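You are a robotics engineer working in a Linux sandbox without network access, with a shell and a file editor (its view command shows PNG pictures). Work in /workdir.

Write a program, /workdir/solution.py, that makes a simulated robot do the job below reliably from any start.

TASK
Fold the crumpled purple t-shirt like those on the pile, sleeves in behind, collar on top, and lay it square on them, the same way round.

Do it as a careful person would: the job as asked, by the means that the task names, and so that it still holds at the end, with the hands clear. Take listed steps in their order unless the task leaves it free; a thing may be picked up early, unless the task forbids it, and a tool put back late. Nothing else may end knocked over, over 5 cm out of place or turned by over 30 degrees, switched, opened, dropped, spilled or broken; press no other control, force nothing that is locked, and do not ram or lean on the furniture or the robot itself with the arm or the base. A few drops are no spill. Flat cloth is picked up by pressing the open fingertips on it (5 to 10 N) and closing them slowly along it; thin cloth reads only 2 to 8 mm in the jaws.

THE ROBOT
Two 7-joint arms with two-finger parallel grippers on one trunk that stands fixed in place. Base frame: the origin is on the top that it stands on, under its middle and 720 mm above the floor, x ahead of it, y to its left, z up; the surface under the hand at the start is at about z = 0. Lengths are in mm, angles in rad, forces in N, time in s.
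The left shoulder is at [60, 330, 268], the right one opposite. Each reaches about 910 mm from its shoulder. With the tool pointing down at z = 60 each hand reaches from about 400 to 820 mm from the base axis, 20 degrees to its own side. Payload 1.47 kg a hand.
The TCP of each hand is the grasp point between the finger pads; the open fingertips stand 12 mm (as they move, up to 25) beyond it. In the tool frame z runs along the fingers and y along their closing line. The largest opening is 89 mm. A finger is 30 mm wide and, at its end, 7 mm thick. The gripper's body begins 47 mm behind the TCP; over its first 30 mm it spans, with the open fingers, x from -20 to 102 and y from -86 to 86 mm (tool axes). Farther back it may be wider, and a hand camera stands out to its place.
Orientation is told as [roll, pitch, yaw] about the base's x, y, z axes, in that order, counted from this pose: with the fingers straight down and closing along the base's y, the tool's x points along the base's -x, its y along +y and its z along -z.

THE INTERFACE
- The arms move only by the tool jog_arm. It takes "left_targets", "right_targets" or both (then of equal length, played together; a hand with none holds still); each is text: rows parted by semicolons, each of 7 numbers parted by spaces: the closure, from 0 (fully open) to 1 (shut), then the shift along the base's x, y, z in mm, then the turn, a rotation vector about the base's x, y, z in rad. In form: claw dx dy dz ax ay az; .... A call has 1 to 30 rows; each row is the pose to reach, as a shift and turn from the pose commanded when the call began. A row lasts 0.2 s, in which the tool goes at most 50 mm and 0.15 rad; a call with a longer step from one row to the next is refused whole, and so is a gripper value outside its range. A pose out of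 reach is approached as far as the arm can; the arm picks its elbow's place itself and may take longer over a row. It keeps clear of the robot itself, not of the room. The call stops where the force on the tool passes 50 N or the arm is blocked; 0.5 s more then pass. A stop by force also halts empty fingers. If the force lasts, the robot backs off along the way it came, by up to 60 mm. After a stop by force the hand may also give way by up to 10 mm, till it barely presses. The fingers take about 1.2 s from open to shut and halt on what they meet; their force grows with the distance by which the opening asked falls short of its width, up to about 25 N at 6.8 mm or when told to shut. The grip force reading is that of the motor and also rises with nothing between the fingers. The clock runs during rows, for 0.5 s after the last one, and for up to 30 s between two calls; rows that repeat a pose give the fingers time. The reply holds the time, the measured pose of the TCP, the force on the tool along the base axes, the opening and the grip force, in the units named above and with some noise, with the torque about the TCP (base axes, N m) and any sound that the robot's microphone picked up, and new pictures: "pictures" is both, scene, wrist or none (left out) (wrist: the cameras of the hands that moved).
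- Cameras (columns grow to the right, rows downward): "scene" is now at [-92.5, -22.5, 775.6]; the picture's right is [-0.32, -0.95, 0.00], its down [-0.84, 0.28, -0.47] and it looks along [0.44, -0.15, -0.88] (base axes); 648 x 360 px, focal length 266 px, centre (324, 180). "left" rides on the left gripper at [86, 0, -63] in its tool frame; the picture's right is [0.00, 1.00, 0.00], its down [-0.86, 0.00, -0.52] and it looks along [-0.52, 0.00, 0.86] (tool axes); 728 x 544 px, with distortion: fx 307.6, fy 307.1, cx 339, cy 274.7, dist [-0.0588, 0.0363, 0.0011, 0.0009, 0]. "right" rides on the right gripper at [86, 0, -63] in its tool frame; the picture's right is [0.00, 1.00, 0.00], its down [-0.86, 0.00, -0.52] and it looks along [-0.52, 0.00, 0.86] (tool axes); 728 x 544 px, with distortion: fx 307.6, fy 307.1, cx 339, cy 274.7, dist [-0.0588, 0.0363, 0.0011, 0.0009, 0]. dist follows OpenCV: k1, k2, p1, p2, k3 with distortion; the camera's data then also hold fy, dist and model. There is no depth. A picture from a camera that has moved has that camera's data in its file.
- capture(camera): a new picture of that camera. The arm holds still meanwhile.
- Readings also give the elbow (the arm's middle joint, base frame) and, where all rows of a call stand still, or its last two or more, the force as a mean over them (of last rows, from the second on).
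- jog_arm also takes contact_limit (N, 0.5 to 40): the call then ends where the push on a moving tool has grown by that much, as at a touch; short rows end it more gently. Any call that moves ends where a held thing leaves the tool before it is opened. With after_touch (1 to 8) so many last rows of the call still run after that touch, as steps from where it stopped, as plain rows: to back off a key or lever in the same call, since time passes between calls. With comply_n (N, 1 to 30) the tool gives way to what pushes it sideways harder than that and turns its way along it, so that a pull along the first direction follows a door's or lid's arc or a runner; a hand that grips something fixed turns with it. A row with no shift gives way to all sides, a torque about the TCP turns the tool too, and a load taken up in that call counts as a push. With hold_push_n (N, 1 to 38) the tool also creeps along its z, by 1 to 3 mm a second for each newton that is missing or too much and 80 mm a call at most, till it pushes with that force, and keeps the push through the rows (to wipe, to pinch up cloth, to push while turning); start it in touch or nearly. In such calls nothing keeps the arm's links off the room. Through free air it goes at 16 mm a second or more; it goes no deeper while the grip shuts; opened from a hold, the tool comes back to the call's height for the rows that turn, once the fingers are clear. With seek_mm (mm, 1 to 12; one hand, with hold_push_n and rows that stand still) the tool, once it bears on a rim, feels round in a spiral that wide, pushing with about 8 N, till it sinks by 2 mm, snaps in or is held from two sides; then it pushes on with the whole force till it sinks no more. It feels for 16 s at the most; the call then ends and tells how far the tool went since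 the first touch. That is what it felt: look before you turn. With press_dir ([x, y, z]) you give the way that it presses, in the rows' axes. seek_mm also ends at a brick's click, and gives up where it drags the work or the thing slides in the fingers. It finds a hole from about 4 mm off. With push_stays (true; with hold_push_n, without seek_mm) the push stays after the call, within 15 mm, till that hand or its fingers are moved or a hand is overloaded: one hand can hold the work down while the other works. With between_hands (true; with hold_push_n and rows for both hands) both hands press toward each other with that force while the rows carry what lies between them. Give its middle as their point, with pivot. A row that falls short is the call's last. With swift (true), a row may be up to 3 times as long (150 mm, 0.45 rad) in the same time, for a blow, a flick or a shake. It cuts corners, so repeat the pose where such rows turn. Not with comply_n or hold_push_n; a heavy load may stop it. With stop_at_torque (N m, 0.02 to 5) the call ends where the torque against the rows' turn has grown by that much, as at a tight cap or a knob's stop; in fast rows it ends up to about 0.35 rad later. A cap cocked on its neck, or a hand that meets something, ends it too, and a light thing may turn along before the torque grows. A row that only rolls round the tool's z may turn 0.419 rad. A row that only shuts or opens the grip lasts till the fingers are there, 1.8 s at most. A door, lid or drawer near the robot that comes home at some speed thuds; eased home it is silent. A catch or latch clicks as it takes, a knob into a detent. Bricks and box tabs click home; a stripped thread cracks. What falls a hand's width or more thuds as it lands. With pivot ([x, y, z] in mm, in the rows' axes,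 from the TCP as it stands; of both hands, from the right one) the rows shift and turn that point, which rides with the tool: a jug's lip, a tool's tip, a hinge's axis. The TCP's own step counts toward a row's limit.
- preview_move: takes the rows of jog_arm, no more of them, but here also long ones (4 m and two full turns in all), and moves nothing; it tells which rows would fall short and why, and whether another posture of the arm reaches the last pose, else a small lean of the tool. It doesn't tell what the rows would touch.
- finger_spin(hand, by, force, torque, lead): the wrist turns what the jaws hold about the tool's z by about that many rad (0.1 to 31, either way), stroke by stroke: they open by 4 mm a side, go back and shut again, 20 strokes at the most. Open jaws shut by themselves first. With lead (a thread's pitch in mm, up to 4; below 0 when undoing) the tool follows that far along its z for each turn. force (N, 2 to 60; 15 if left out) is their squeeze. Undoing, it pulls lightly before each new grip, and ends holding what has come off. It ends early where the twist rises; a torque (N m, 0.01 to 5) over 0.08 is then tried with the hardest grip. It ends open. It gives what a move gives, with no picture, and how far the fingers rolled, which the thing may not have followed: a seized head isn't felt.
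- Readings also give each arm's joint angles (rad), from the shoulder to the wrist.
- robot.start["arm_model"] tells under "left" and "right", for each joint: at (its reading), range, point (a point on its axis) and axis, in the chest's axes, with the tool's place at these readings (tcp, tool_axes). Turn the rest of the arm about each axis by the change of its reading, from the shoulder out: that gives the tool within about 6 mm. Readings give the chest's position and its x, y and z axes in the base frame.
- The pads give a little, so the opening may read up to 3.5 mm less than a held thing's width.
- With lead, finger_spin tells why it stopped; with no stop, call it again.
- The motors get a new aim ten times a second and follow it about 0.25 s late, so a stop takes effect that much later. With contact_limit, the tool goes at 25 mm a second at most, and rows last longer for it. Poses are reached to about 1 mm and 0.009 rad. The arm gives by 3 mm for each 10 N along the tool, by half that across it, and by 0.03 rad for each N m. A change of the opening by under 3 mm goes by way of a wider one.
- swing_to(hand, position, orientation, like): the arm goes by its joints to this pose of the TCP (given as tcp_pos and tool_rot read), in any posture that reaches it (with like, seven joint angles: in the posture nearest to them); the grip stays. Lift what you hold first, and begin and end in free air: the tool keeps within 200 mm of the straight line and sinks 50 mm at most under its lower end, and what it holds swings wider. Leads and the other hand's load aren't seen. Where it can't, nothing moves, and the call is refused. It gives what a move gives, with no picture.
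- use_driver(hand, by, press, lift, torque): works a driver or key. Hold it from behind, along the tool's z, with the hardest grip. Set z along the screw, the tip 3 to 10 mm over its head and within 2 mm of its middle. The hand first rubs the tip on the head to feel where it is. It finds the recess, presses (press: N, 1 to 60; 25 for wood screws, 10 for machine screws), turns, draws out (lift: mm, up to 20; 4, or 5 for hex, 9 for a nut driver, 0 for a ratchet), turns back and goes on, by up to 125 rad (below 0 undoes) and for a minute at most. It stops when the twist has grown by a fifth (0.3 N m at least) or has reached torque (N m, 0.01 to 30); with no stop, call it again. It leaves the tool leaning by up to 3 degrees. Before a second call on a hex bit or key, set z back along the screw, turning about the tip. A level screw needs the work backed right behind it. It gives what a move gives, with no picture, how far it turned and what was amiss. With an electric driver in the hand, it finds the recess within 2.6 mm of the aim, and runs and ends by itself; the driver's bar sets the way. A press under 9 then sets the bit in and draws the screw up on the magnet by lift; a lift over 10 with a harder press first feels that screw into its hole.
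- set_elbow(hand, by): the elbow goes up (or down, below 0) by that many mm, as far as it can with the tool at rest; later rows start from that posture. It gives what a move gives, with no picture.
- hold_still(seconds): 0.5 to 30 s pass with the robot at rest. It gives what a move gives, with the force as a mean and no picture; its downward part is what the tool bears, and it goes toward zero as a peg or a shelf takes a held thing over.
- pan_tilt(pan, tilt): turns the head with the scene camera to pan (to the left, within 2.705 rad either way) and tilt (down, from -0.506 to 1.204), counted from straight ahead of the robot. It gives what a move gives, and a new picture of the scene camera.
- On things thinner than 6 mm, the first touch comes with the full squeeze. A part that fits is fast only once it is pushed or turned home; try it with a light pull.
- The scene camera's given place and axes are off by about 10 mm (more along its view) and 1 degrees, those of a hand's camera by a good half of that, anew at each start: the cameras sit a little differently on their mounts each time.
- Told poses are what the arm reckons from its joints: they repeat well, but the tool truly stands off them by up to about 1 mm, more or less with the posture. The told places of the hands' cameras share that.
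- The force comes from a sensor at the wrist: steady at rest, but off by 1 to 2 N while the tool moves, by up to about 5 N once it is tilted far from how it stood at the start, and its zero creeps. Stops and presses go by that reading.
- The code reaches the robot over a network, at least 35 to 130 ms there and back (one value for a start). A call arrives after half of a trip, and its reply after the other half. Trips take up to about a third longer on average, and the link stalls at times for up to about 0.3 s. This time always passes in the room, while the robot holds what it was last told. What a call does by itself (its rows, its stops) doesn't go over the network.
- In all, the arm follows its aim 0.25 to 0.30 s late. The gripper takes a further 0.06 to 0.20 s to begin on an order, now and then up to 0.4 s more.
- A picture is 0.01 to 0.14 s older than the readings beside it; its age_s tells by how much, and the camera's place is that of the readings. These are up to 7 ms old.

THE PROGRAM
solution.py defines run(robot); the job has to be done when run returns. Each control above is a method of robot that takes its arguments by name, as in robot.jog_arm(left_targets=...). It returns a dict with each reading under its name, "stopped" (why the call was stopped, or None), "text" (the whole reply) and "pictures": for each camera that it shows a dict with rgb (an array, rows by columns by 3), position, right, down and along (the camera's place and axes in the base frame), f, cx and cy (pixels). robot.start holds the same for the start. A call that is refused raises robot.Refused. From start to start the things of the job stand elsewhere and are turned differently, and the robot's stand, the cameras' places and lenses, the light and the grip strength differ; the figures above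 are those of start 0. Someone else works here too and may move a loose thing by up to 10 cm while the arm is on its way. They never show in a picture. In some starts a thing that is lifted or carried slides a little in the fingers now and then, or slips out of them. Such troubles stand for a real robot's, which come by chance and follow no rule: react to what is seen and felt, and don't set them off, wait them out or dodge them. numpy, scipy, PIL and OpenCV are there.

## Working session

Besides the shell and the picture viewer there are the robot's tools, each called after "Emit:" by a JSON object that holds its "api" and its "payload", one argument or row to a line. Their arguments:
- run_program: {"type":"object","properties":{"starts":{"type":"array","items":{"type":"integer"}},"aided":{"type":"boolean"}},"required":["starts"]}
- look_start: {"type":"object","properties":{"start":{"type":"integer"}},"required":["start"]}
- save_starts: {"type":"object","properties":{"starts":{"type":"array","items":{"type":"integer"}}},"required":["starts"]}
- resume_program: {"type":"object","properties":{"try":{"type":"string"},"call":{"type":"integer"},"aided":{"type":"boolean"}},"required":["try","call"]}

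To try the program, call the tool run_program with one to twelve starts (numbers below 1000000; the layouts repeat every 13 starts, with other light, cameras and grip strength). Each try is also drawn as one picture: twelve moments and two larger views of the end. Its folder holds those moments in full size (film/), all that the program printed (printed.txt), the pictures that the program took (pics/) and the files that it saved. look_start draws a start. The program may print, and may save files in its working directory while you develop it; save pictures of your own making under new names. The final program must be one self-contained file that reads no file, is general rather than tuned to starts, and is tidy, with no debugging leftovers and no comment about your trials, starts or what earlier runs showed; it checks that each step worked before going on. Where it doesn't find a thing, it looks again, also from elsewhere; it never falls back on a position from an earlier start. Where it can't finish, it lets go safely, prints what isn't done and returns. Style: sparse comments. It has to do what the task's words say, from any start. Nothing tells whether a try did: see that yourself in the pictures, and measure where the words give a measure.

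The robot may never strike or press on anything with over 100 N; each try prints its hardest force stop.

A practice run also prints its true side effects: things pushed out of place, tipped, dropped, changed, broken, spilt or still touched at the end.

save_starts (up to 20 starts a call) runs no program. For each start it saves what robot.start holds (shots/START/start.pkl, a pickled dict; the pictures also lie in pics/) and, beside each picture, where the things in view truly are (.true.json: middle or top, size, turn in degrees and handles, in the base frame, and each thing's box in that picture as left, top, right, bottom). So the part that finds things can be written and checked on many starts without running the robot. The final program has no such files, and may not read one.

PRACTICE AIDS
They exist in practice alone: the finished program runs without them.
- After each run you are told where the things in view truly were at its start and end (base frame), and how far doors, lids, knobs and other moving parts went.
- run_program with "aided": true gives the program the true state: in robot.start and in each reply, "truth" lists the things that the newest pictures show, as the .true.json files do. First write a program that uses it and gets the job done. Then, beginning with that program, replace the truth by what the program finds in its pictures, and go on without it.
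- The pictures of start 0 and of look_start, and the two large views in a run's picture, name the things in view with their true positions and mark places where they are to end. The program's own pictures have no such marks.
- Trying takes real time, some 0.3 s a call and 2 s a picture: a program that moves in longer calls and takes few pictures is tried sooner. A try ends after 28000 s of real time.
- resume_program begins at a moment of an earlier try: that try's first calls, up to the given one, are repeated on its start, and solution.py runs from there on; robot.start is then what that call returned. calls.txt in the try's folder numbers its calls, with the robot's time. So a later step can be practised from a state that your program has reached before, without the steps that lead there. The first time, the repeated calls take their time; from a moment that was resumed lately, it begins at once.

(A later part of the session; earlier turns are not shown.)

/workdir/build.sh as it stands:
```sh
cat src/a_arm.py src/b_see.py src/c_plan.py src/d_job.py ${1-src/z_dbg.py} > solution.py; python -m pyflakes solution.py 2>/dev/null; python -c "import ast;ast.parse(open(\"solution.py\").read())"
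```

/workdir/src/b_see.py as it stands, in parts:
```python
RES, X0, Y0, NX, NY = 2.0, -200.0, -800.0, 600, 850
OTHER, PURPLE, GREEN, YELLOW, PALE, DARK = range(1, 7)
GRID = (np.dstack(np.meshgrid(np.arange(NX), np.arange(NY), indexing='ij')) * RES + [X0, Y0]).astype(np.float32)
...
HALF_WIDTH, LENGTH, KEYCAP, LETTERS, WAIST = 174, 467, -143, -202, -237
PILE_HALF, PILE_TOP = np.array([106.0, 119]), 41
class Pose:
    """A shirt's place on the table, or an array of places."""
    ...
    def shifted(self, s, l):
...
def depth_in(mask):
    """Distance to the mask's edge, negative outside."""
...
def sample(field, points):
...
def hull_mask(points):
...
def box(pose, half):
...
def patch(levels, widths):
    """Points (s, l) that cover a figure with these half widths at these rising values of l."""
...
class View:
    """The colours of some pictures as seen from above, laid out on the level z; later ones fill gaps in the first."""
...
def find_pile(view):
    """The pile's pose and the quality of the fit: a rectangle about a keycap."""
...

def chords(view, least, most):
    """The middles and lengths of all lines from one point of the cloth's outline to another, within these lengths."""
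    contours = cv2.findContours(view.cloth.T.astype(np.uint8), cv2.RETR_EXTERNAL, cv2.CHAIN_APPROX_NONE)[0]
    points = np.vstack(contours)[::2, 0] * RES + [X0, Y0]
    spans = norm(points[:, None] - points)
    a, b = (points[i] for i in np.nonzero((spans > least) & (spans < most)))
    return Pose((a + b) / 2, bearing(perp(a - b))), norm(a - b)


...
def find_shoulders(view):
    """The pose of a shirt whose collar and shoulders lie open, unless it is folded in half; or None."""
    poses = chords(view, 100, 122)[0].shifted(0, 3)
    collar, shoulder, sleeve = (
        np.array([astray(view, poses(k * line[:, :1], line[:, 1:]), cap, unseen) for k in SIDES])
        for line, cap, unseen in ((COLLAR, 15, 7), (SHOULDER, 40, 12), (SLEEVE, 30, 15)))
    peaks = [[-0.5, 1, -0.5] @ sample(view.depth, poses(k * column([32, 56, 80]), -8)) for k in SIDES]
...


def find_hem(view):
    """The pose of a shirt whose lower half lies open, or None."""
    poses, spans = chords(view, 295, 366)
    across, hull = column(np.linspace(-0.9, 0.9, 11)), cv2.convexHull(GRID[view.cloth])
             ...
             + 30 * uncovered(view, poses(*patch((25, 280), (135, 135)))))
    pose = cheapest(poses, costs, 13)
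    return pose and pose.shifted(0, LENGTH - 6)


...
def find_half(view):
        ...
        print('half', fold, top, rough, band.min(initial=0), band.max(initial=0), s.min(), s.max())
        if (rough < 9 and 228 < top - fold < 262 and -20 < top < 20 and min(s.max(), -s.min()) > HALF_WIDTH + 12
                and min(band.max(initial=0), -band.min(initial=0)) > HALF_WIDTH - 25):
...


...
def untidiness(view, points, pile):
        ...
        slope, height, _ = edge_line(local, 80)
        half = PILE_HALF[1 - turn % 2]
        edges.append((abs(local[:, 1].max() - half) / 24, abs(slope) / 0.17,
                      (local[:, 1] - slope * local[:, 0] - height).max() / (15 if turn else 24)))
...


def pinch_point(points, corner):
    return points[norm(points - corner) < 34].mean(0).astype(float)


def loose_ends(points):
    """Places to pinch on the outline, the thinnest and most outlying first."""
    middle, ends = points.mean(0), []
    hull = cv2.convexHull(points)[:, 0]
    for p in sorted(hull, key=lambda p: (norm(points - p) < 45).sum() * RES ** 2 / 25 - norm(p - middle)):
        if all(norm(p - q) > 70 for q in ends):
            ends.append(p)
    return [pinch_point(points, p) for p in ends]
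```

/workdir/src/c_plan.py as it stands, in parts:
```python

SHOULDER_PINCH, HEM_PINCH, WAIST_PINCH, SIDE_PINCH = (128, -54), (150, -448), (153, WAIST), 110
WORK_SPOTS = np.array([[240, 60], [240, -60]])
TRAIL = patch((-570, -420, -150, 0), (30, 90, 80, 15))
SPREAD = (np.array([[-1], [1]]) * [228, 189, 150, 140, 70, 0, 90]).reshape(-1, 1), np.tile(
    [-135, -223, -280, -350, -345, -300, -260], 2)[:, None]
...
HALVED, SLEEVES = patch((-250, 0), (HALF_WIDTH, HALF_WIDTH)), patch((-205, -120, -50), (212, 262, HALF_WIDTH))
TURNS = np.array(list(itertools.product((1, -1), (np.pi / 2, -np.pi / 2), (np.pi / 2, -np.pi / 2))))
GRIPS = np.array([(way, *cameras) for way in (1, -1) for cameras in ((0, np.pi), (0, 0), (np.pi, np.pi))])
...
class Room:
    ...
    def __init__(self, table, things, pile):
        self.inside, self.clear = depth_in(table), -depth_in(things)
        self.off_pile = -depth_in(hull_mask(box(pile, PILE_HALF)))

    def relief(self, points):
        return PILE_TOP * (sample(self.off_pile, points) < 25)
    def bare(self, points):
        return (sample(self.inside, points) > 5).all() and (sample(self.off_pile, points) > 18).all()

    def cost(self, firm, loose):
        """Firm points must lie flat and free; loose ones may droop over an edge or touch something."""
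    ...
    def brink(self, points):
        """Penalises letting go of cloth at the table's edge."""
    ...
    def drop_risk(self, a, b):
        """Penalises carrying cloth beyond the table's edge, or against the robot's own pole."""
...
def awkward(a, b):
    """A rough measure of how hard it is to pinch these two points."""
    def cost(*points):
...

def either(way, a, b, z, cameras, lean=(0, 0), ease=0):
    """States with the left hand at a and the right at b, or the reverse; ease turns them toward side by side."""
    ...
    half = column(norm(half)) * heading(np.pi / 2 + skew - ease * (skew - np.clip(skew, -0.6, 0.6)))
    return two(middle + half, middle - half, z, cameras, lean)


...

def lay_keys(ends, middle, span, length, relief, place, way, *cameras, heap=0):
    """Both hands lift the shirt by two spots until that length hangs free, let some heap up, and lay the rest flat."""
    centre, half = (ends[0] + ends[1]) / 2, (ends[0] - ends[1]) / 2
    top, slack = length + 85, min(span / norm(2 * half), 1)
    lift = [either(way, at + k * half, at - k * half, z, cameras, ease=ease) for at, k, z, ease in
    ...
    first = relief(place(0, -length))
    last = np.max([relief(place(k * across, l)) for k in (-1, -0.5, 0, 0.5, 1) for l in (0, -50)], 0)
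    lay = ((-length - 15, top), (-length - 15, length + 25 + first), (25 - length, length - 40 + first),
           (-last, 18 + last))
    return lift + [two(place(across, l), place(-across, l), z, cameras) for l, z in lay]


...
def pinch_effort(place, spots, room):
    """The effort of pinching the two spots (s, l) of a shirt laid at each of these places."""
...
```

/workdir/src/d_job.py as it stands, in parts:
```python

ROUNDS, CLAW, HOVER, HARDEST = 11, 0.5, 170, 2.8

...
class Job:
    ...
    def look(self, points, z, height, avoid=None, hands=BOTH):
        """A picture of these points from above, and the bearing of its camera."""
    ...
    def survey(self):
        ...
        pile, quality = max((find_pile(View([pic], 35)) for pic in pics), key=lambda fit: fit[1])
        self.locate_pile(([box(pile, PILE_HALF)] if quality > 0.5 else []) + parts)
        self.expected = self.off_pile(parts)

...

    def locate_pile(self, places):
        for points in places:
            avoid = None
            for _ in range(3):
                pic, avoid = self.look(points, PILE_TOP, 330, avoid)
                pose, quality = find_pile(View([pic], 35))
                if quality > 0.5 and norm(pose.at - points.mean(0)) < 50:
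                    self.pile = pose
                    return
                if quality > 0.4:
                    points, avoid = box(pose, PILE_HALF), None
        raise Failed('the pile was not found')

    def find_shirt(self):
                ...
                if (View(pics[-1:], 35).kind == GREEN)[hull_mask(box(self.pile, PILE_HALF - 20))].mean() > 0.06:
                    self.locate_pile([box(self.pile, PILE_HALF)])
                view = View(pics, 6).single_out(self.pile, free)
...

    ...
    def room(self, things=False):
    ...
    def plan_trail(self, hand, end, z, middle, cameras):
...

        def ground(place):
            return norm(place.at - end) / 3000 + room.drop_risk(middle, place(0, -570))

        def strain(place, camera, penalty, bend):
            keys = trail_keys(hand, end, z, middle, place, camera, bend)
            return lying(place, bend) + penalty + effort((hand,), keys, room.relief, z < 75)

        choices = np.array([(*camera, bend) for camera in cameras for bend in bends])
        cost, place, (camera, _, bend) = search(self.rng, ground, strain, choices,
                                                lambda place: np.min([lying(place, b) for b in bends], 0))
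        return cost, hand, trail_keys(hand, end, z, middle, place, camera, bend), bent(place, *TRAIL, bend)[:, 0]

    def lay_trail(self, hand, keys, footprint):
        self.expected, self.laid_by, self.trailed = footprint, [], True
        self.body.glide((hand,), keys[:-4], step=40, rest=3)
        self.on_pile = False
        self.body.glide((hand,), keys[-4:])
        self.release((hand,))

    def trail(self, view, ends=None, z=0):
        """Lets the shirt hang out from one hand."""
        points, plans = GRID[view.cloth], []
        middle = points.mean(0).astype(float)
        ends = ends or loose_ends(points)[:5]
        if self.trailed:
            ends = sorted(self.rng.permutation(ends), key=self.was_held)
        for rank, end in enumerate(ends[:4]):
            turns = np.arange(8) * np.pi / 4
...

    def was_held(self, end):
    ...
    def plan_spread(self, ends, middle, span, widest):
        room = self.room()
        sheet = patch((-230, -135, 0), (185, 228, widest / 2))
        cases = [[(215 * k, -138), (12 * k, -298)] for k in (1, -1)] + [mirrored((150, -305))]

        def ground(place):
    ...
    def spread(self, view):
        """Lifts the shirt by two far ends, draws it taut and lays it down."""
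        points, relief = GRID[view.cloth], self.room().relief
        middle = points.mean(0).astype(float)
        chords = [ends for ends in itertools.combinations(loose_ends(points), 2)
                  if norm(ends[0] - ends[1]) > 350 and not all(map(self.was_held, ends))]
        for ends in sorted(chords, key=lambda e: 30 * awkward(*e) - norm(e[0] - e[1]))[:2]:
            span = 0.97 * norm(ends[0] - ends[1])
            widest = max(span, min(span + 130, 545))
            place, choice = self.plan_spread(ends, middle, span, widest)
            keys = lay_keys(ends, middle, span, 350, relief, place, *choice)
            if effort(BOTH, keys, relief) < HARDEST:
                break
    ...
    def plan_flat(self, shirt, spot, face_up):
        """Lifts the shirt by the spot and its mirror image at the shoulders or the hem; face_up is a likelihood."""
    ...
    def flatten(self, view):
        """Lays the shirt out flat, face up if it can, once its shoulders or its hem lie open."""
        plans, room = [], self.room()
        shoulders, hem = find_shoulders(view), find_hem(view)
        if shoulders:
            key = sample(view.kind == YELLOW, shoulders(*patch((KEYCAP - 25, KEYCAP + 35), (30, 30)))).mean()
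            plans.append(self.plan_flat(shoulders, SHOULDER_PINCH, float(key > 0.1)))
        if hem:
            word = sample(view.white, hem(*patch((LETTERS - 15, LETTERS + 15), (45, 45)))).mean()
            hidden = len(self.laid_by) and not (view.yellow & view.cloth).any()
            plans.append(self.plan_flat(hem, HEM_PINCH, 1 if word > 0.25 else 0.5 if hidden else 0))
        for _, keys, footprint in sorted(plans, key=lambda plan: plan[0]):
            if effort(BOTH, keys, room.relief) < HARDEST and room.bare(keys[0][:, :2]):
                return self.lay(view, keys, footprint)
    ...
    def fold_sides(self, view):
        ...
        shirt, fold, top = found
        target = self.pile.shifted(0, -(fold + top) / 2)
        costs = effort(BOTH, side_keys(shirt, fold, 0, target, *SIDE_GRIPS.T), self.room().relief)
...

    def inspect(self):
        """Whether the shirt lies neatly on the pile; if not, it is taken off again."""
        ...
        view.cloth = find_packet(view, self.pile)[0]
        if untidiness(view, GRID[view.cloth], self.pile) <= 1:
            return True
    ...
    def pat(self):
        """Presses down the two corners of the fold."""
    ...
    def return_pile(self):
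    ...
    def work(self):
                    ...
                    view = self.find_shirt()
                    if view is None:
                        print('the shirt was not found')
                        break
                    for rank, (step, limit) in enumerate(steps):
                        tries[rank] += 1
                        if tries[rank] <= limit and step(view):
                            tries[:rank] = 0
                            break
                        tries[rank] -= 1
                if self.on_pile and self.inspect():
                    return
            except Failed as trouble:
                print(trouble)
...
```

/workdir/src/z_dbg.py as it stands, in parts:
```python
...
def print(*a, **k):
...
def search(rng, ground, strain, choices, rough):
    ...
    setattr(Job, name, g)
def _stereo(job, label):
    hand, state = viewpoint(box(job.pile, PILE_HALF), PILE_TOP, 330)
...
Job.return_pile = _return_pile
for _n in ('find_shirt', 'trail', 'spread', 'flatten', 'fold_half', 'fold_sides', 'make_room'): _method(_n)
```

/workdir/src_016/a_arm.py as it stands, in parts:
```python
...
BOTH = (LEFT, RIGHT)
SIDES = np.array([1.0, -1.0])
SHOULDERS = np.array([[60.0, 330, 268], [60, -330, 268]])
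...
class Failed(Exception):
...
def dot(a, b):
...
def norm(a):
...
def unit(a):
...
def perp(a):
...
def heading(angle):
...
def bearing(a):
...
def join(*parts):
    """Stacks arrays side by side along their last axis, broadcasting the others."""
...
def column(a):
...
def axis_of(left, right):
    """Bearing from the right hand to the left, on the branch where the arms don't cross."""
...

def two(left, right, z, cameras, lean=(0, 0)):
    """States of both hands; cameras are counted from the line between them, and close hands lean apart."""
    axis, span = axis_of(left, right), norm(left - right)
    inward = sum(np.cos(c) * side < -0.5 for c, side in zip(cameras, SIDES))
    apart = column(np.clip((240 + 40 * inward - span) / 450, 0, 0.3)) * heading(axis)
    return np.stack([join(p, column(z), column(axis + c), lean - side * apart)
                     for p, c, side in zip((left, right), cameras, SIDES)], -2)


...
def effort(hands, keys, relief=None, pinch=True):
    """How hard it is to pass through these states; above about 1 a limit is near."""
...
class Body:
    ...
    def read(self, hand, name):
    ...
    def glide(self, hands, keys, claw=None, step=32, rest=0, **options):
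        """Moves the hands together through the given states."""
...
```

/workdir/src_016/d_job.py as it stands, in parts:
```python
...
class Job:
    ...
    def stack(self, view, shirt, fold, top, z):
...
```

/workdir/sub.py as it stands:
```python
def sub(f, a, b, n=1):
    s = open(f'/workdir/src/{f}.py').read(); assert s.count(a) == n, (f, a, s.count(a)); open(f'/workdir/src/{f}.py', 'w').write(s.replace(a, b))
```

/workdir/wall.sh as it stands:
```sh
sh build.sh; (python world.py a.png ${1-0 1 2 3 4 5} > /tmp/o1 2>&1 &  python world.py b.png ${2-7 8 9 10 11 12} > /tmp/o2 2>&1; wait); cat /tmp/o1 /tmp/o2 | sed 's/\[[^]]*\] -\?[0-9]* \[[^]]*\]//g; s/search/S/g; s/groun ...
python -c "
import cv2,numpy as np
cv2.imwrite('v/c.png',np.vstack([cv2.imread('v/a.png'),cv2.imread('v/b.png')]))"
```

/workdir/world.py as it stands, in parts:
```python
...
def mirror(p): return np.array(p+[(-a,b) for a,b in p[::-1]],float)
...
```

View /workdir/v/a.png

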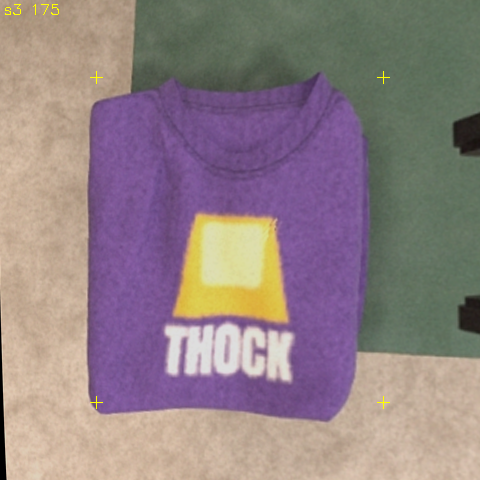

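```bash
cd /workdir && cp -r src src_019 && python - <<'E'
from sub import sub
sub('a_arm','''    """States of both hands; cameras are counted from the line between them, and close hands lean apart."""
    axis, span = axis_of(left, right), norm(left - right)
    inward = sum(np.cos(c) * side < -0.5 for c, side in zip(cameras, SIDES))
    apart = column(np.clip((240 + 40 * inward - span) / 450, 0, 0.3)) * heading(axis)
    return np.stack([join(p, column(z), column(axis + c), lean - side * apart)
                     for p, c, side in zip((left, right), cameras, SIDES)], -2)
''','''    """States of both hands; cameras are counted from the line between them, and each leans away from the other arm."""
    axis, span, tips, states = axis_of(left, right), norm(left - right), (left, right), []
    inward = sum(np.cos(c) * side < -0.5 for c, side in zip(cameras, SIDES))
    apart = column(np.clip((240 + 40 * inward - span) / 450, 0, 0.3)) * heading(axis)
    for h, side in enumerate(SIDES):
        arm, own = (tips[i] - SHOULDERS[1 - h, :2] for i in (1 - h, h))
        aside = side * perp(unit(arm))
        dodge = (np.clip((190 - dot(own, aside)) / 400, 0, 0.3) * np.clip((norm(arm) - dot(own, unit(arm))) / 100, 0, 1)
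                 * np.clip((z - 60) / 100, 0, 1))
        states.append(join(tips[h], column(z), column(axis + cameras[h]), -side * apart - column(dodge) * aside))
    return np.stack(states, -2)
''')
sub('a_arm','def two(left, right, z, cameras, lean=(0, 0)):','def two(left, right, z, cameras):')
sub('c_plan','def either(way, a, b, z, cameras, lean=(0, 0), ease=0):','def either(way, a, b, z, cameras, ease=0):')
sub('c_plan','middle - half, z, cameras, lean)','middle - half, z, cameras)')
sub('b_see','''def chords(view, least, most):''','''def chords(view, least, most, step):''')
sub('b_see','[::2, 0] * RES','[::step, 0] * RES')
sub('b_see','chords(view, 100, 122)','chords(view, 100, 122, 2)')
sub('b_see','chords(view, 295, 366)','chords(view, 295, 366, 4)')
sub('b_see','costs, 13)','costs, 12)')
sub('b_see','228 < top - fold < 262','228 < top - fold < 267')
sub('b_see','''def pinch_point(points, corner):
    return points[norm(points - corner) < 34].mean(0).astype(float)


def loose_ends(points):
    """Places to pinch on the outline, the thinnest and most outlying first."""
    middle, ends = points.mean(0), []
    hull = cv2.convexHull(points)[:, 0]
    for p in sorted(hull, key=lambda p: (norm(points - p) < 45).sum() * RES ** 2 / 25 - norm(p - middle)):
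        if all(norm(p - q) > 70 for q in ends):
            ends.append(p)
    return [pinch_point(points, p) for p in ends]''','''def loose_ends(cloth, firm):
    """Places to pinch near the outline, if possible on firm ground; the thinnest and most outlying come first."""
    points, spots = GRID[cloth], GRID[cloth & firm if (cloth & firm).any() else cloth]
    ranked, ends = [], []
    for corner in cv2.convexHull(points)[:, 0]:
        distances = norm(spots - corner)
        bulk = (norm(points - corner) < 45).sum() * RES ** 2 / 25
        ranked.append((bulk - norm(corner - points.mean(0)) + 2 * distances.min(),
                       spots[distances < max(34, distances.min() + 12)].mean(0).astype(float)))
    for _, spot in sorted(ranked, key=lambda entry: entry[0]):
        if all(norm(spot - other) > 60 for other in ends):
            ends.append(spot)
    return ends''')
sub('b_see','half = PILE_HALF[1 - turn % 2]\n','half = PILE_HALF[1 - turn % 2] + 2\n')
sub('c_plan','SHOULDER_PINCH, HEM_PINCH, WAIST_PINCH, SIDE_PINCH = (128, -54), (150, -448), (153, WAIST), 110',
 'SHOULDER_PINCHES, HEM_PINCHES = ((128, -59), (108, -52), (128, -80)), ((150, -448), (135, -440), (150, -425))\nWAIST_PINCH, SIDE_PINCH = (153, WAIST), 110')
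sub('c_plan','TURNS = np.array(list(itertools.product((1, -1), (np.pi / 2, -np.pi / 2), (np.pi / 2, -np.pi / 2))))',
 'SPREAD_GRIPS = np.array(list(itertools.product((0, 60), (1, -1), (np.pi / 2, -np.pi / 2), (np.pi / 2, -np.pi / 2))))')
sub('c_plan','''        self.off_pile = -depth_in(hull_mask(box(pile, PILE_HALF)))
''','''        self.off_pile = -depth_in(hull_mask(box(pile, PILE_HALF)))
        self.firm = (self.inside > 22) & (self.off_pile > 55)
''')
sub('c_plan','(sample(self.inside, points) > 5).all() and (sample(self.off_pile, points) > 18).all()','(sample(self.inside, points) > 20).all() and (sample(self.off_pile, points) > 25).all()')
sub('c_plan','''def lay_keys(ends, middle, span, length, relief, place, way, *cameras, heap=0):
    """Both hands lift the shirt by two spots until that length hangs free, let some heap up, and lay the rest flat."""
    centre, half = (ends[0] + ends[1]) / 2, (ends[0] - ends[1]) / 2
''','''def lay_keys(ends, middle, span, length, relief, place, way, *cameras, heap=0, short=0):
    """Both hands lift the shirt by two spots until that length hangs free, and lay it flat.

    Where room is scarce, some of it heaps up at the lower end (heap) or at the held end (short).
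    """
    centre, half = (ends[0] + ends[1]) / 2, (ends[0] - ends[1]) / 2
    middle = middle + unit(HANGING - middle) * min(norm(HANGING - middle), 100)
''')
sub('c_plan','''for l in (0, -50)], 0)''','''for l in (-short, -short - 50)], 0)''')
sub('c_plan','''           (-last, 18 + last))''','''           (-short - last, 18 + last + short), (-short - last, 18 + last))''')
sub('c_plan','WORK_SPOTS = np.array([[240, 60], [240, -60]])','WORK_SPOTS, HANGING = np.array([[240, 60], [240, -60]]), np.array([340, 0])')

sub('d_job','ROUNDS, CLAW, HOVER, HARDEST = 11,','ROUNDS, CLAW, HOVER, HARDEST = 14,')
sub('d_job','''        self.locate_pile(([box(pile, PILE_HALF)] if quality > 0.5 else []) + parts)
''','''        if not any(map(self.locate_pile, ([box(pile, PILE_HALF)] if quality > 0.5 else []) + parts)):
            raise Failed('the pile was not found')
''')
sub('d_job','''    def locate_pile(self, places):
        for points in places:
            avoid = None
            for _ in range(3):
                pic, avoid = self.look(points, PILE_TOP, 330, avoid)
                pose, quality = find_pile(View([pic], 35))
                if quality > 0.5 and norm(pose.at - points.mean(0)) < 50:
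                    self.pile = pose
                    return
                if quality > 0.4:
                    points, avoid = box(pose, PILE_HALF), None
        raise Failed('the pile was not found')
''','''    def locate_pile(self, points=None):
        """Looks for the pile about these points, or where it last stood."""
        points, avoid = box(self.pile, PILE_HALF) if points is None else points, None
        for _ in range(3):
            pic, avoid = self.look(points, PILE_TOP, 330, avoid)
            pose, quality = find_pile(View([pic], 35))
            if quality > 0.5 and norm(pose.at - points.mean(0)) < 50:
                self.pile = pose
                return True
            if quality > 0.4:
                points, avoid = box(pose, PILE_HALF), None
        return False
''')
s=open('src/d_job.py').read().replace('self.locate_pile([box(self.pile, PILE_HALF)])','self.locate_pile()'); open('src/d_job.py','w').write(s)
sub('d_job','''        self.expected, self.laid_by, self.trailed = footprint, [], True
''','''        self.expected, self.laid_by, self.trailed = footprint, keys[-1][hand:hand + 1, :2], True
''')
sub('d_job','''        ends = ends or loose_ends(points)[:5]
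        if self.trailed:
            ends = sorted(self.rng.permutation(ends), key=self.was_held)
        for rank, end in enumerate(ends[:4]):''','''        ends = np.array(ends or loose_ends(view.cloth, self.room().firm))
        ranks = np.arange(len(ends)) + self.trailed * self.rng.uniform(0, 2.5, len(ends))
        ranks += [9 * (len(self.laid_by) == 1 and self.was_held(end)) for end in ends]
        for rank, end in enumerate(ends[np.argsort(ranks)[:4]]):''')
sub('d_job','''        sheet = patch((-230, -135, 0), (185, 228, widest / 2))
''','''        across, along = patch((-230, -135, 0), (185, 228, widest / 2))
''')
sub('d_job','''        def ground(place):
            return (room.cost(place(*SPREAD), place(*sheet)) + norm(place(0, -200) - middle) / 3000
                    + room.drop_risk(middle, place(0, -365)) + room.drop_risk(place(-200, -365), place(200, -365))
                    + room.brink(place(column([-110, 110]), -40)))

        def rough(place):
            return (awkward(place(widest / 2, 0), place(-widest / 2, 0))
                    + np.mean([awkward(place(*a), place(*b)) for a, b in cases], 0))

        def strain(place, *choice):
            ways = [lay_keys(ends, middle, width, 350, room.relief, place, *choice) for width in {span, widest}]
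            return (1.5 * np.max([effort(BOTH, keys, room.relief) for keys in ways], 0)
                    + np.mean([pinch_effort(place, spots, room) for spots in cases], 0))

        return search(self.rng, ground, strain, TURNS, rough)[1:]
''','''        def ground(place):
            return (norm(place(0, -200) - middle) / 3000 + room.brink(place(column([-145, 145]), -320))
                    + room.drop_risk(middle, place(0, -365)) + room.drop_risk(place(-200, -365), place(200, -365)))

        def lying(place, short):
            return (room.cost(place(*SPREAD), place(across, np.minimum(along, -short))) + short / 200
                    + room.brink(place(column([-110, 110]), -40 - short)))

        def rough(place):
            return (np.min([lying(place, k) + awkward(place(widest / 2, -k), place(-widest / 2, -k)) for k in (0, 60)], 0)
                    + np.mean([awkward(place(*a), place(*b)) for a, b in cases], 0))

        def keys(width, place, short, *grip):
            return lay_keys(ends, middle, width, 350, room.relief, place, *grip, short=short)

        def strain(place, short, *grip):
            efforts = [effort(BOTH, keys(width, place, short, *grip), room.relief) for width in {span, widest}]
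            return (lying(place, short) + 1.5 * np.max(efforts, 0)
                    + np.mean([pinch_effort(place, spots, room) for spots in cases], 0))

        _, place, choice = search(self.rng, ground, strain, SPREAD_GRIPS, rough)
        return place, lambda width: keys(width, place, *choice)
''')
sub('d_job','''        points, relief = GRID[view.cloth], self.room().relief
        middle = points.mean(0).astype(float)
        chords = [ends for ends in itertools.combinations(loose_ends(points), 2)
                  if norm(ends[0] - ends[1]) > 350 and not all(map(self.was_held, ends))]
        for ends in sorted(chords, key''','''        middle, room = GRID[view.cloth].mean(0).astype(float), self.room()
        pairs = [ends for ends in itertools.combinations(loose_ends(view.cloth, room.firm), 2)
                 if norm(ends[0] - ends[1]) > 350 and not all(map(self.was_held, ends))]
        for ends in sorted(pairs, key''')
sub('d_job','''            place, choice = self.plan_spread(ends, middle, span, widest)
            keys = lay_keys(ends, middle, span, 350, relief, place, *choice)
            if effort(BOTH, keys, relief) < HARDEST:''','''            place, keys_for = self.plan_spread(ends, middle, span, widest)
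            keys = keys_for(span)
            if effort(BOTH, keys, room.relief) < HARDEST:''')
sub('d_job','''            keys = lay_keys(ends, middle, span, 350, relief, place, *choice)
            self.body.glide(BOTH, keys[3:4], rest=2)''','''            keys = keys_for(span)
            self.body.glide(BOTH, keys[3:4], rest=2)''')
sub('d_job','''        plans, room = [], self.room()
        shoulders, hem = find_shoulders(view), find_hem(view)
        if shoulders:
            key = sample(view.kind == YELLOW, shoulders(*patch((KEYCAP - 25, KEYCAP + 35), (30, 30)))).mean()
            plans.append(self.plan_flat(shoulders, SHOULDER_PINCH, float(key > 0.1)))
        if hem:
            word = sample(view.white, hem(*patch((LETTERS - 15, LETTERS + 15), (45, 45)))).mean()
            hidden = len(self.laid_by) and not (view.yellow & view.cloth).any()
            plans.append(self.plan_flat(hem, HEM_PINCH, 1 if word > 0.25 else 0.5 if hidden else 0))
        for _, keys, footprint in sorted(plans, key=lambda plan: plan[0]):
            if effort(BOTH, keys, room.relief) < HARDEST and room.bare(keys[0][:, :2]):''','''        options, plans, room = [], [], self.room()
        shoulders, hem = find_shoulders(view), find_hem(view)
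        if shoulders:
            key = sample(view.kind == YELLOW, shoulders(*patch((KEYCAP - 25, KEYCAP + 35), (30, 30)))).mean()
            options.append((shoulders, SHOULDER_PINCHES, float(key > 0.1)))
        if hem:
            word = sample(view.white, hem(*patch((LETTERS - 15, LETTERS + 15), (45, 45)))).mean()
            hidden = len(self.laid_by) and not (view.yellow & view.cloth).any()
            options.append((hem, HEM_PINCHES, 1 if word > 0.25 else 0.5 if hidden else 0))
        for shirt, spots, face_up in options:
            usable = [(s, l) for s, l in spots if room.bare(shirt(s * SIDES, l))]
            plans += [self.plan_flat(shirt, spot, face_up) for spot in usable[:1]]
        for _, keys, footprint in sorted(plans, key=lambda plan: plan[0]):
            if effort(BOTH, keys, room.relief) < HARDEST:''')
sub('d_job','target = self.pile.shifted(0, -(fold + top) / 2)','target = self.pile.shifted(0, 5 - (fold + top) / 2)')
sub('d_job','def inspect(self):','def inspect(self, limit=1):')
sub('d_job','self.pile) <= 1:','self.pile) <= limit:')
sub('d_job','''                    if view is None:
                        print('the shirt was not found')
                        break
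                    for rank, (step, limit) in enumerate(steps):
                        tries[rank] += 1
                        if tries[rank] <= limit and step(view):
                            tries[:rank] = 0
                            break
                        tries[rank] -= 1
                if self.on_pile and self.inspect():
                    return
''','''                    if view is None and self.inspect():
                        print('the shirt was not found')
                        break
                    for rank, (step, limit) in enumerate(steps if view else ()):
                        tries[rank] += 1
                        if tries[rank] <= limit and step(view):
                            tries[:rank] = 0
                            break
                        tries[rank] -= 1
                if self.on_pile and self.inspect():
                    self.return_pile()
                    self.pat()
                    if self.inspect(1.2):
                        return
''')
s=open('src/z_dbg.py').read(); a=s.index('def _stereo'); b=s.index("for _n in ('find_shirt'"); open('src/z_dbg.py','w').write(s[:a]+s[b:])
E
sh build.sh; cat world.py | head -150
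```

```text
"""Stand-in world: drawn cloth states + kinematics. usage: world.py layouts..."""
import sys,os,time,glob,pickle,runpy,cv2,numpy as np
from fake import Fake,Rot,R0
import tcal as G
from tools import load,grid
V=lambda *a: np.array(a,float)
def table_of(k):
    k=0 if k==6 else k
    f=f'/workdir/v/table{k}.npy'
    if not os.path.exists(f):
        m=np.any([G.morph(G.View([load(p)],0).kind==G.GREEN,cv2.MORPH_OPEN,8) for p in glob.glob(f'/workdir/runs/014_start{k}/pics/*.png')],0)
        np.save(f,cv2.boxPoints(cv2.minAreaRect(G.GRID[G.pieces(m,1e5)[0]])))
    return np.load(f)
PU,YE,WH,GR=(120,60,160),(240,200,60),(235,235,235),(70,110,80)
def mirror(p): return np.array(p+[(-a,b) for a,b in p[::-1]],float)
KEY=[(mirror([(35,-105),(47,-176)]),YE),(mirror([(50,-183),(50,-221)]),WH)]
DIAG=[(np.array([(-172,-467),(-174,-190),(-212,-209),(-267,-117),(-148,-39),(-56,0),(-30,-13),(0,-17),(30,-13),(56,0),(148,-39),(267,-117),(212,-209),(174,-191)],float),PU)]+KEY
HALF=[(mirror([(0,-10),(56,0),(174,-18),(174,-60),(260,-130),(205,-210),(174,-190),(174,-244)]),PU)]+KEY
FLAT=[(mirror([(0,-17),(30,-13),(56,0),(148,-39),(267,-117),(212,-209),(174,-191),(174,-467)]),PU)]+KEY
PILE=[(mirror([(103,-30+3),(101,-250+3)])+[0,27],PU)]+[(p+[0,5],c) for p,c in KEY]
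class World(Fake):
    def __init__(s,k):
        super().__init__(k,lambda n:[]); s.table=table_of(k); t=G.T[k]; s.pile=G.Pose(t[:2],np.radians(t[2]+90)); s.k=k
        import json
        c=[t for f in ('scene','left','right') for t in json.load(open(f'/workdir/shots/{k}/pics/000_{f}.true.json'))['things'] if t['name']=='purple t-shirt'][0]
        m=V(*c['centre'][:2]); s.shirt=[(m+0.8*(np.array(c['corners'])[:,:2]-m),PU)]
        s.claw={'left':0,'right':0}; s.path=[]; s.ims=[]; s.rng=np.random.default_rng(k); s.t=0
        s.mount={}
        for h in s.ch:
            p,R=s.pose(h); c=s.start['pictures'][h]; s.mount[h]=(R.T@(c['position']-p),R.T@np.array([c['right'],c['down'],c['along']]).T)
        s.start['pictures']={h:s.shot(h) for h in ('left','right')}|{'scene':s.start['pictures']['scene']}
    def pose(s,h):
        p,R,_,_=s.ch[h].forward(s.q[h]); return p[0],R[0]
    def render(s,c):
        H,W=c['rgb'].shape[:2]; im=np.full((H,W,3),(200,190,170),np.uint8)
        def fill(P,z,col):
            P=np.concatenate([np.linspace(a,b,25) for a,b in zip(P,np.roll(P,-1,0))])
            d=np.c_[P,np.full(len(P),z)]-c['position']; ax=np.array([c['right'],c['down'],c['along']]); q=d@ax.T
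            q[:,2]=np.maximum(q[:,2],np.hypot(q[:,0],q[:,1])/2.2)
            cv2.fillPoly(im,[np.rint(G.project(c,(q@ax+c['position']).astype(np.float32))).astype(np.int32)],col)
        fill(s.table,0,GR)
        for P,col in s.shirt: fill(P,5,col)
        for P,col in PILE: fill(s.pile.shifted(0,110)(*P.T),35,col)
        return dict(c,rgb=im)
    def shot(s,h):
        p,R=s.pose(h); a=R@s.mount[h][1]
        return s.render(dict(s.st['pictures'][h],position=p+R@s.mount[h][0],right=a[:,0],down=a[:,1],along=a[:,2]))
    def capture(s,camera): return dict(text='',stopped=None,pictures={camera:s.shot(camera)})
    def pan_tilt(s,pan,tilt):
        a=V(np.cos(pan)*np.cos(tilt),np.sin(pan)*np.cos(tilt),-np.sin(tilt)); r=V(np.sin(pan),-np.cos(pan),0)
        return dict(s.reply(),pictures={'scene':s.render(dict(s.st['pictures']['scene'],along=a,right=r,down=np.cross(a,r)))})
    def reply(s):
        r=super().reply(); r['pictures']={}; r['time']=round(s.t,1)
        for h in s.ch: r[h+'_finger_gap']=max(3.,89*(1-s.claw[h]))
        return r
    def swing_to(s,**k): s.t+=2; return super().swing_to(**k)
    def snap(s,label):
        im=np.full((G.NX,G.NY,3),200,np.uint8); P=lambda a:[np.array([G.px(p) for p in a])]
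        cv2.fillPoly(im,P(s.table),GR[::-1])
        for A,col in [(s.pile.shifted(0,110)(*A.T),c) for A,c in PILE]+s.shirt: cv2.fillPoly(im,P(A),col[::-1])
        for c in ((60,330),(60,-330),(0,0)): cv2.circle(im,G.px(c),30,(255,255,255),-1)
        for h,col in (('left',(0,0,255)),('right',(255,200,0))):
            A=[p[:2] for hh,p in s.path if hh==h]
            if A: cv2.polylines(im,P(A),False,col,3); cv2.circle(im,G.px(A[0]),8,col,-1)
        im=cv2.resize(im[50:520,100:780][::-1,::-1],None,fx=.4,fy=.4,interpolation=cv2.INTER_AREA); cv2.putText(im,f'{s.k} {label}',(3,14),0,.5,(0,0,0)); s.ims.append(im); s.path=[]
    def jog_arm(s,**k):
        hs=[h for h in s.ch if h+'_targets' in k]; tip=lambda h:s.pose(h)[0]+25*s.pose(h)[1][:,2]
        was={h:s.claw[h] for h in hs}; p0={h:tip(h) for h in hs}
        for h in hs:
            p,R=s.pose(h); last=np.zeros(7)
            for row in k[h+'_targets'].split(';'):
                v=np.array(row.split(),float); assert np.linalg.norm(v[1:4]-last[1:4])<=50 and (Rot.from_rotvec(v[4:])*Rot.from_rotvec(last[4:]).inv()).magnitude()<=0.15,(v,last)
                last=v; s.q[h]=s.ch[h].solve(s.q[h],p[None]+v[1:4],(Rot.from_rotvec(v[4:]).as_matrix()@R)[None],3,w=V(1,1,.3,1,1,1,1)); s.claw[h]=v[0]
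                if v[0]>0.99 or (v[0]==0 and tip(h)[2]<10): s.path.append((h,tip(h)))
        s.t+=0.5+0.2*len(k[hs[0]+'_targets'].split(';'))
        h=hs[0]
        if s.claw[h]==0 and p0[h][2]<10 and tip(h)[2]<10:
            d=(tip(h)-p0[h])[:2]; s.pile=G.Pose(s.pile.at+d-30*G.unit(d),s.pile.angle); s.snap('push')
        if was[h]>.99 and s.claw[h]<.9 and s.path:
            A=[p for hh,p in s.path if hh==h]; d=G.unit((A[-1]-A[-min(5,len(A))])[:2]); at=np.mean([tip(x)[:2] for x in hs],0); F=G.Pose(at,G.bearing(d))
            span=G.norm(tip(hs[0])-tip(hs[-1]))
            if len(hs)==1:
                Q=np.array(A)[::-1,:2]; u=np.r_[0,np.cumsum(G.norm(np.diff(Q,axis=0)))]; f=lambda l:V(np.interp(-l,u,Q[:,0]),np.interp(-l,u,Q[:,1]))
                s.shirt=[(np.array([f(l)+a*G.perp(G.unit(f(l)-f(l-30))) for a,l in mirror([(5,0),(70,-200),(70,-380),(10,-500)])]),PU)]; lab='trail'
            elif span>330:
                sg=s.rng.choice([1,-1]); u=V(.782,.623); s.face=s.rng.random()<.5
                if s.rng.random()<.6: s.shirt=[(F(sg*((P-[47.5,-292])@u),-((P-[47.5,-292])@G.perp(u))),c) for P,c in DIAG[:3 if s.face else 1]]; lab='A'
                else: s.shirt=[(F(*mirror([(265,0),(265,-30),(174,-70),(174,-320)]).T),PU)]+([(F.shifted(0,145)(*P.T),c) for P,c in [(mirror([(41,-145),(47,-176)]),YE),KEY[1]]] if s.face else []); lab="B"; s.fr=F.shifted(0,145)
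                lab+=' up' if s.face else ' down'
            elif span>230:
                B=[p for hh,p in s.path if hh!=h]; m0=(A[0]+B[0])[:2]/2; top=max(p[2] for p in A); waist=top<420
                c0=s.shirt[0][0].mean(0); d0=(s.fr.l*-1) if waist else m0-c0
                cr=lambda a,b: a[0]*b[1]-a[1]*b[0]>0
                s.face^=cr(d0,A[0][:2]-m0)!=cr(d,A[-1][:2]-at)
                s.fr=F.reversed().shifted(0,237) if waist else F.shifted(0,54) if span<280 else F.reversed().shifted(0,448)
                s.shirt=[(s.fr(*P.T),c) for P,c in (HALF if waist else FLAT)[:3 if s.face else 1]]; lab=('half' if waist else 'flat')+(' up' if s.face else ' down')
            else: s.shirt=[]; lab='side'
            s.snap(lab)
        r=s.reply()
        if k.get('pictures'): r['pictures']={h:s.shot(h) for h in hs}
        return r
if __name__=='__main__':
    rows=[]
    for k in map(int,sys.argv[2:]):
        os.makedirs(f'/tmp/d/start{k}',exist_ok=True); os.chdir(f'/tmp/d/start{k}'); w=World(k); t=time.time()
        g={}; exec(compile(open('/workdir/solution.py').read(),'/workdir/solution.py','exec'),g); g['mount_errors']=lambda shots: np.zeros((2,6)); g['ROUNDS']=8; g['Job'].inspect=lambda s: True; g['Job'].view_packet=lambda s: g['View']([s.look(g['box'](s.pile, g['PILE_HALF']), 41, 380)[0]], 35)
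        g['run'](w); g['_LOG'].close()
        print(k,'real',round(time.time()-t),'sim',round(w.t),' | '.join(l.strip()[:110] for l in open('log.txt') if l[0]!='#' and not l.startswith(('half','face','find_','VIEW','cpu','hems','inspect'))))
        rows+=(w.ims+[np.zeros((188,272,3),np.uint8)]*14)[:7*int(os.environ.get("R",1))]
    cv2.imwrite('/workdir/v/'+sys.argv[1],grid(rows,7))
```

```bash
cd /workdir && python - <<'E'
s=open('world.py').read()
s=s.replace("(-148,-39),(-56,0),(-30,-13),(0,-17),(30,-13),(56,0),(148,-39),(267,-117)","(-145,-46),(-68,-13),(-56,-2),(-45,-9),(-30,-14),(0,-17),(30,-14),(45,-9),(56,-2),(68,-13),(145,-46),(267,-117)")
s=s.replace("FLAT=[(mirror([(0,-17),(30,-13),(56,0),(148,-39),","FLAT=[(mirror([(0,-17),(30,-14),(45,-9),(56,-2),(68,-13),(145,-46),")
s=s.replace("d=G.unit((A[-1]-A[-min(5,len(A))])[:2]); at=np.mean([tip(x)[:2] for x in hs],0); F=G.Pose(at,G.bearing(d))","d=G.unit(next((A[-1]-a)[:2] for a in A[::-1] if G.norm((A[-1]-a)[:2])>70)); at=np.mean([tip(x)[:2] for x in hs],0); F=G.Pose(at+d*(max(a[2] for a in A[-8:] if G.norm((A[-1]-a)[:2])<6)-A[-1][2]),G.bearing(d))")
s=s.replace("inspect=lambda s: True","inspect=lambda s,*a: True")
open('world.py','w').write(s)
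E
time sh wall.sh
```

```text
0 real 11 sim 220 dock ((0.7582473044713605), []) | S 0.44 g 0.11  | S 0.26 g 0.09  | trail | dock ((0.7582473044713605), []) | S 1.29 g 0.14  | spread | dock ((0.7582473044713605), []) | S 1.25 g 0.04  | flatten | dock ((0.7582473044713605), []) | S 0.54 g 0.15  | fold_half | dock ((0.7582473044713605), []) |  | fold_sides 
1 real 7 sim 212 S 0.27 g 0.08  | S 0.15 g 0.09  | trail | S 0.39 g 0.01  | spread | S 0.47 g 0.03  | flatten | S 0.26 g 0.10  | fold_half |  | fold_sides 
2 real 10 sim 275 S 0.15 g 0.07  | S 0.21 g 0.00  | trail | S 0.36 g 0.02  | spread | S 0.07 g 0.03  | flatten | dock ((2.114847), [(1, (255.0)), (0, (60.0))]) | S 0.64 g 0.04  | fold_half | dock ((2.1220694), [(1, (255.0)), (0, (60.0))]) |  | fold_sides 
3 real 12 sim 348 dock ((1.5887895), [(0, (-60.0)), (1, (-60.0))]) | make_room | S 0.91 g 0.01  | S 0.68 g 0.19  | trail | S 3.02 g 0.03  | why | why 3:strain1=0.5(q7 1.7) 4:strain1=0.5(q7 1.7) | spread | S 4.83 g 0.02  | why 0:strain1=0.6(q7 0.0) | flatten | S 8.03 g 0.07  | why 0:strain0=0.6(q7 1.3) 0:strain1=3.0(q7 0.2) 3:strain1=1.1(q7 0.1) 4:strain1=1.1(q7 0.1) | S 2.57 g 0.03  | why | why | spread | S 3.01 g 0.04  | why 0:strain0=0.6(q7 -0.2) | flatten | S 4.36 g 1.01  | why 0:strain0=0.9(q7 2.8) 1:strain0=0.6(q7 2.8) 2:strain0=0.7(q7 2.8) | why 0:clash=1.0 1:clash=0.8 1:strain0=0.5(q7 1.5) 2:clash=0.9 3:clash=0.6 4:clash=0.6 6:clash=0.7 | fold_half |  | fold_sides 
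4 real 9 sim 250 S 0.19 g 0.06  | S 0.17 g 0.07  | trail | S 0.49 g 0.01  | spread | S 2.15 g 0.04  | why | flatten | S 0.84 g 0.02  | S 0.37 g 0.02  | flatten | S 0.52 g 0.04  | fold_half |  | fold_sides 
5 real 8 sim 216 S 3.68 g 0.03  | why 0:strain0=3.2(q7 0.3) 1:strain0=0.8(q7 0.3) | S 1.31 g 0.19  | trail | S 0.95 g 0.06  | spread | S 0.16 g 0.02  | flatten | S 1.03 g 0.05  | fold_half |  | fold_sides 
7 real 10 sim 310 S 0.07 g 0.01  | trail | S 0.31 g 0.05  | spread | S 2.21 g 0.04  | why | flatten | S 0.07 g 0.01  | S 0.61 g 0.00  | flatten | dock ((2.1078756), [(1, (360.0)), (0, (165.0))]) | S 2.07 g 1.26  | why | why 0:strain0=0.7(q7 0.9) | fold_half | dock ((2.2951114), [(1, (315.0)), (0, (150.0))]) |  | fold_sides 
8 real 7 sim 213 S 0.36 g 0.04  | S 0.25 g 0.03  | trail | S 2.38 g 0.02  | why | why | spread | S 1.89 g 0.08  | flatten | S 1.32 g 0.13  | fold_half |  | fold_sides 
9 real 10 sim 275 S 0.11 g 0.04  | S 0.56 g 0.00  | trail | S 0.33 g 0.04  | spread | S 0.58 g 0.06  | flatten | dock ((1.866734), [(1, (255.0)), (0, (165.0))]) | S 0.48 g 0.05  | fold_half | dock ((1.8762016), [(1, (255.0)), (0, (150.0))]) |  | fold_sides 
10 real 10 sim 322 dock ((1.8575172), [(0, (-75.0)), (1, (-60.0))]) | make_room | S 1.86 g 0.06  | S 0.92 g 0.19  | trail | S 3.52 g 0.05  | why | why | spread | S 4.66 g 0.02  | why | flatten | S 2.67 g 0.04  | why 0:strain1=0.6(q7 -0.4) | flatten | S 2.65 g 0.37  | why | why 0:clash=0.9 1:clash=0.7 1:strain0=0.5(q7 1.5) 2:clash=0.7 6:clash=0.8 | fold_half |  | fold_sides 
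11 real 10 sim 281 S 0.12 g 0.00  | S 9.17 g 0.02  | why 0:strain1=5.7(q7 -2.6) 0:lean1=1.2 0:tilt1=1.7 2:strain1=0.6(q7 0.5) | trail | S 0.58 g 0.05  | spread | S 0.23 g 0.03  | flatten | dock ((2.1200128), [(1, (360.0)), (0, (150.0))]) | S 4.08 g 0.96  | why | why | fold_half | dock ((2.3537421), [(1, (300.0)), (0, (150.0))]) |  | fold_sides 
12 real 10 sim 247 S 2.12 g 0.04  | why 0:strain0=1.5(q7 0.7) | S 1.72 g 0.04  | S 0.25 g 0.00  | S 0.54 g 0.00  | trail | S 0.97 g 0.09  | spread | S 0.26 g 0.03  | flatten | dock ((0.8122625), [(0, (90.0))]) | S 0.61 g 0.02  | fold_half | dock ((0.8521322), [(0, (90.0))]) |  | fold_sides 
real	0m57.539s
user	1m49.112s
sys	0m4.622s
```

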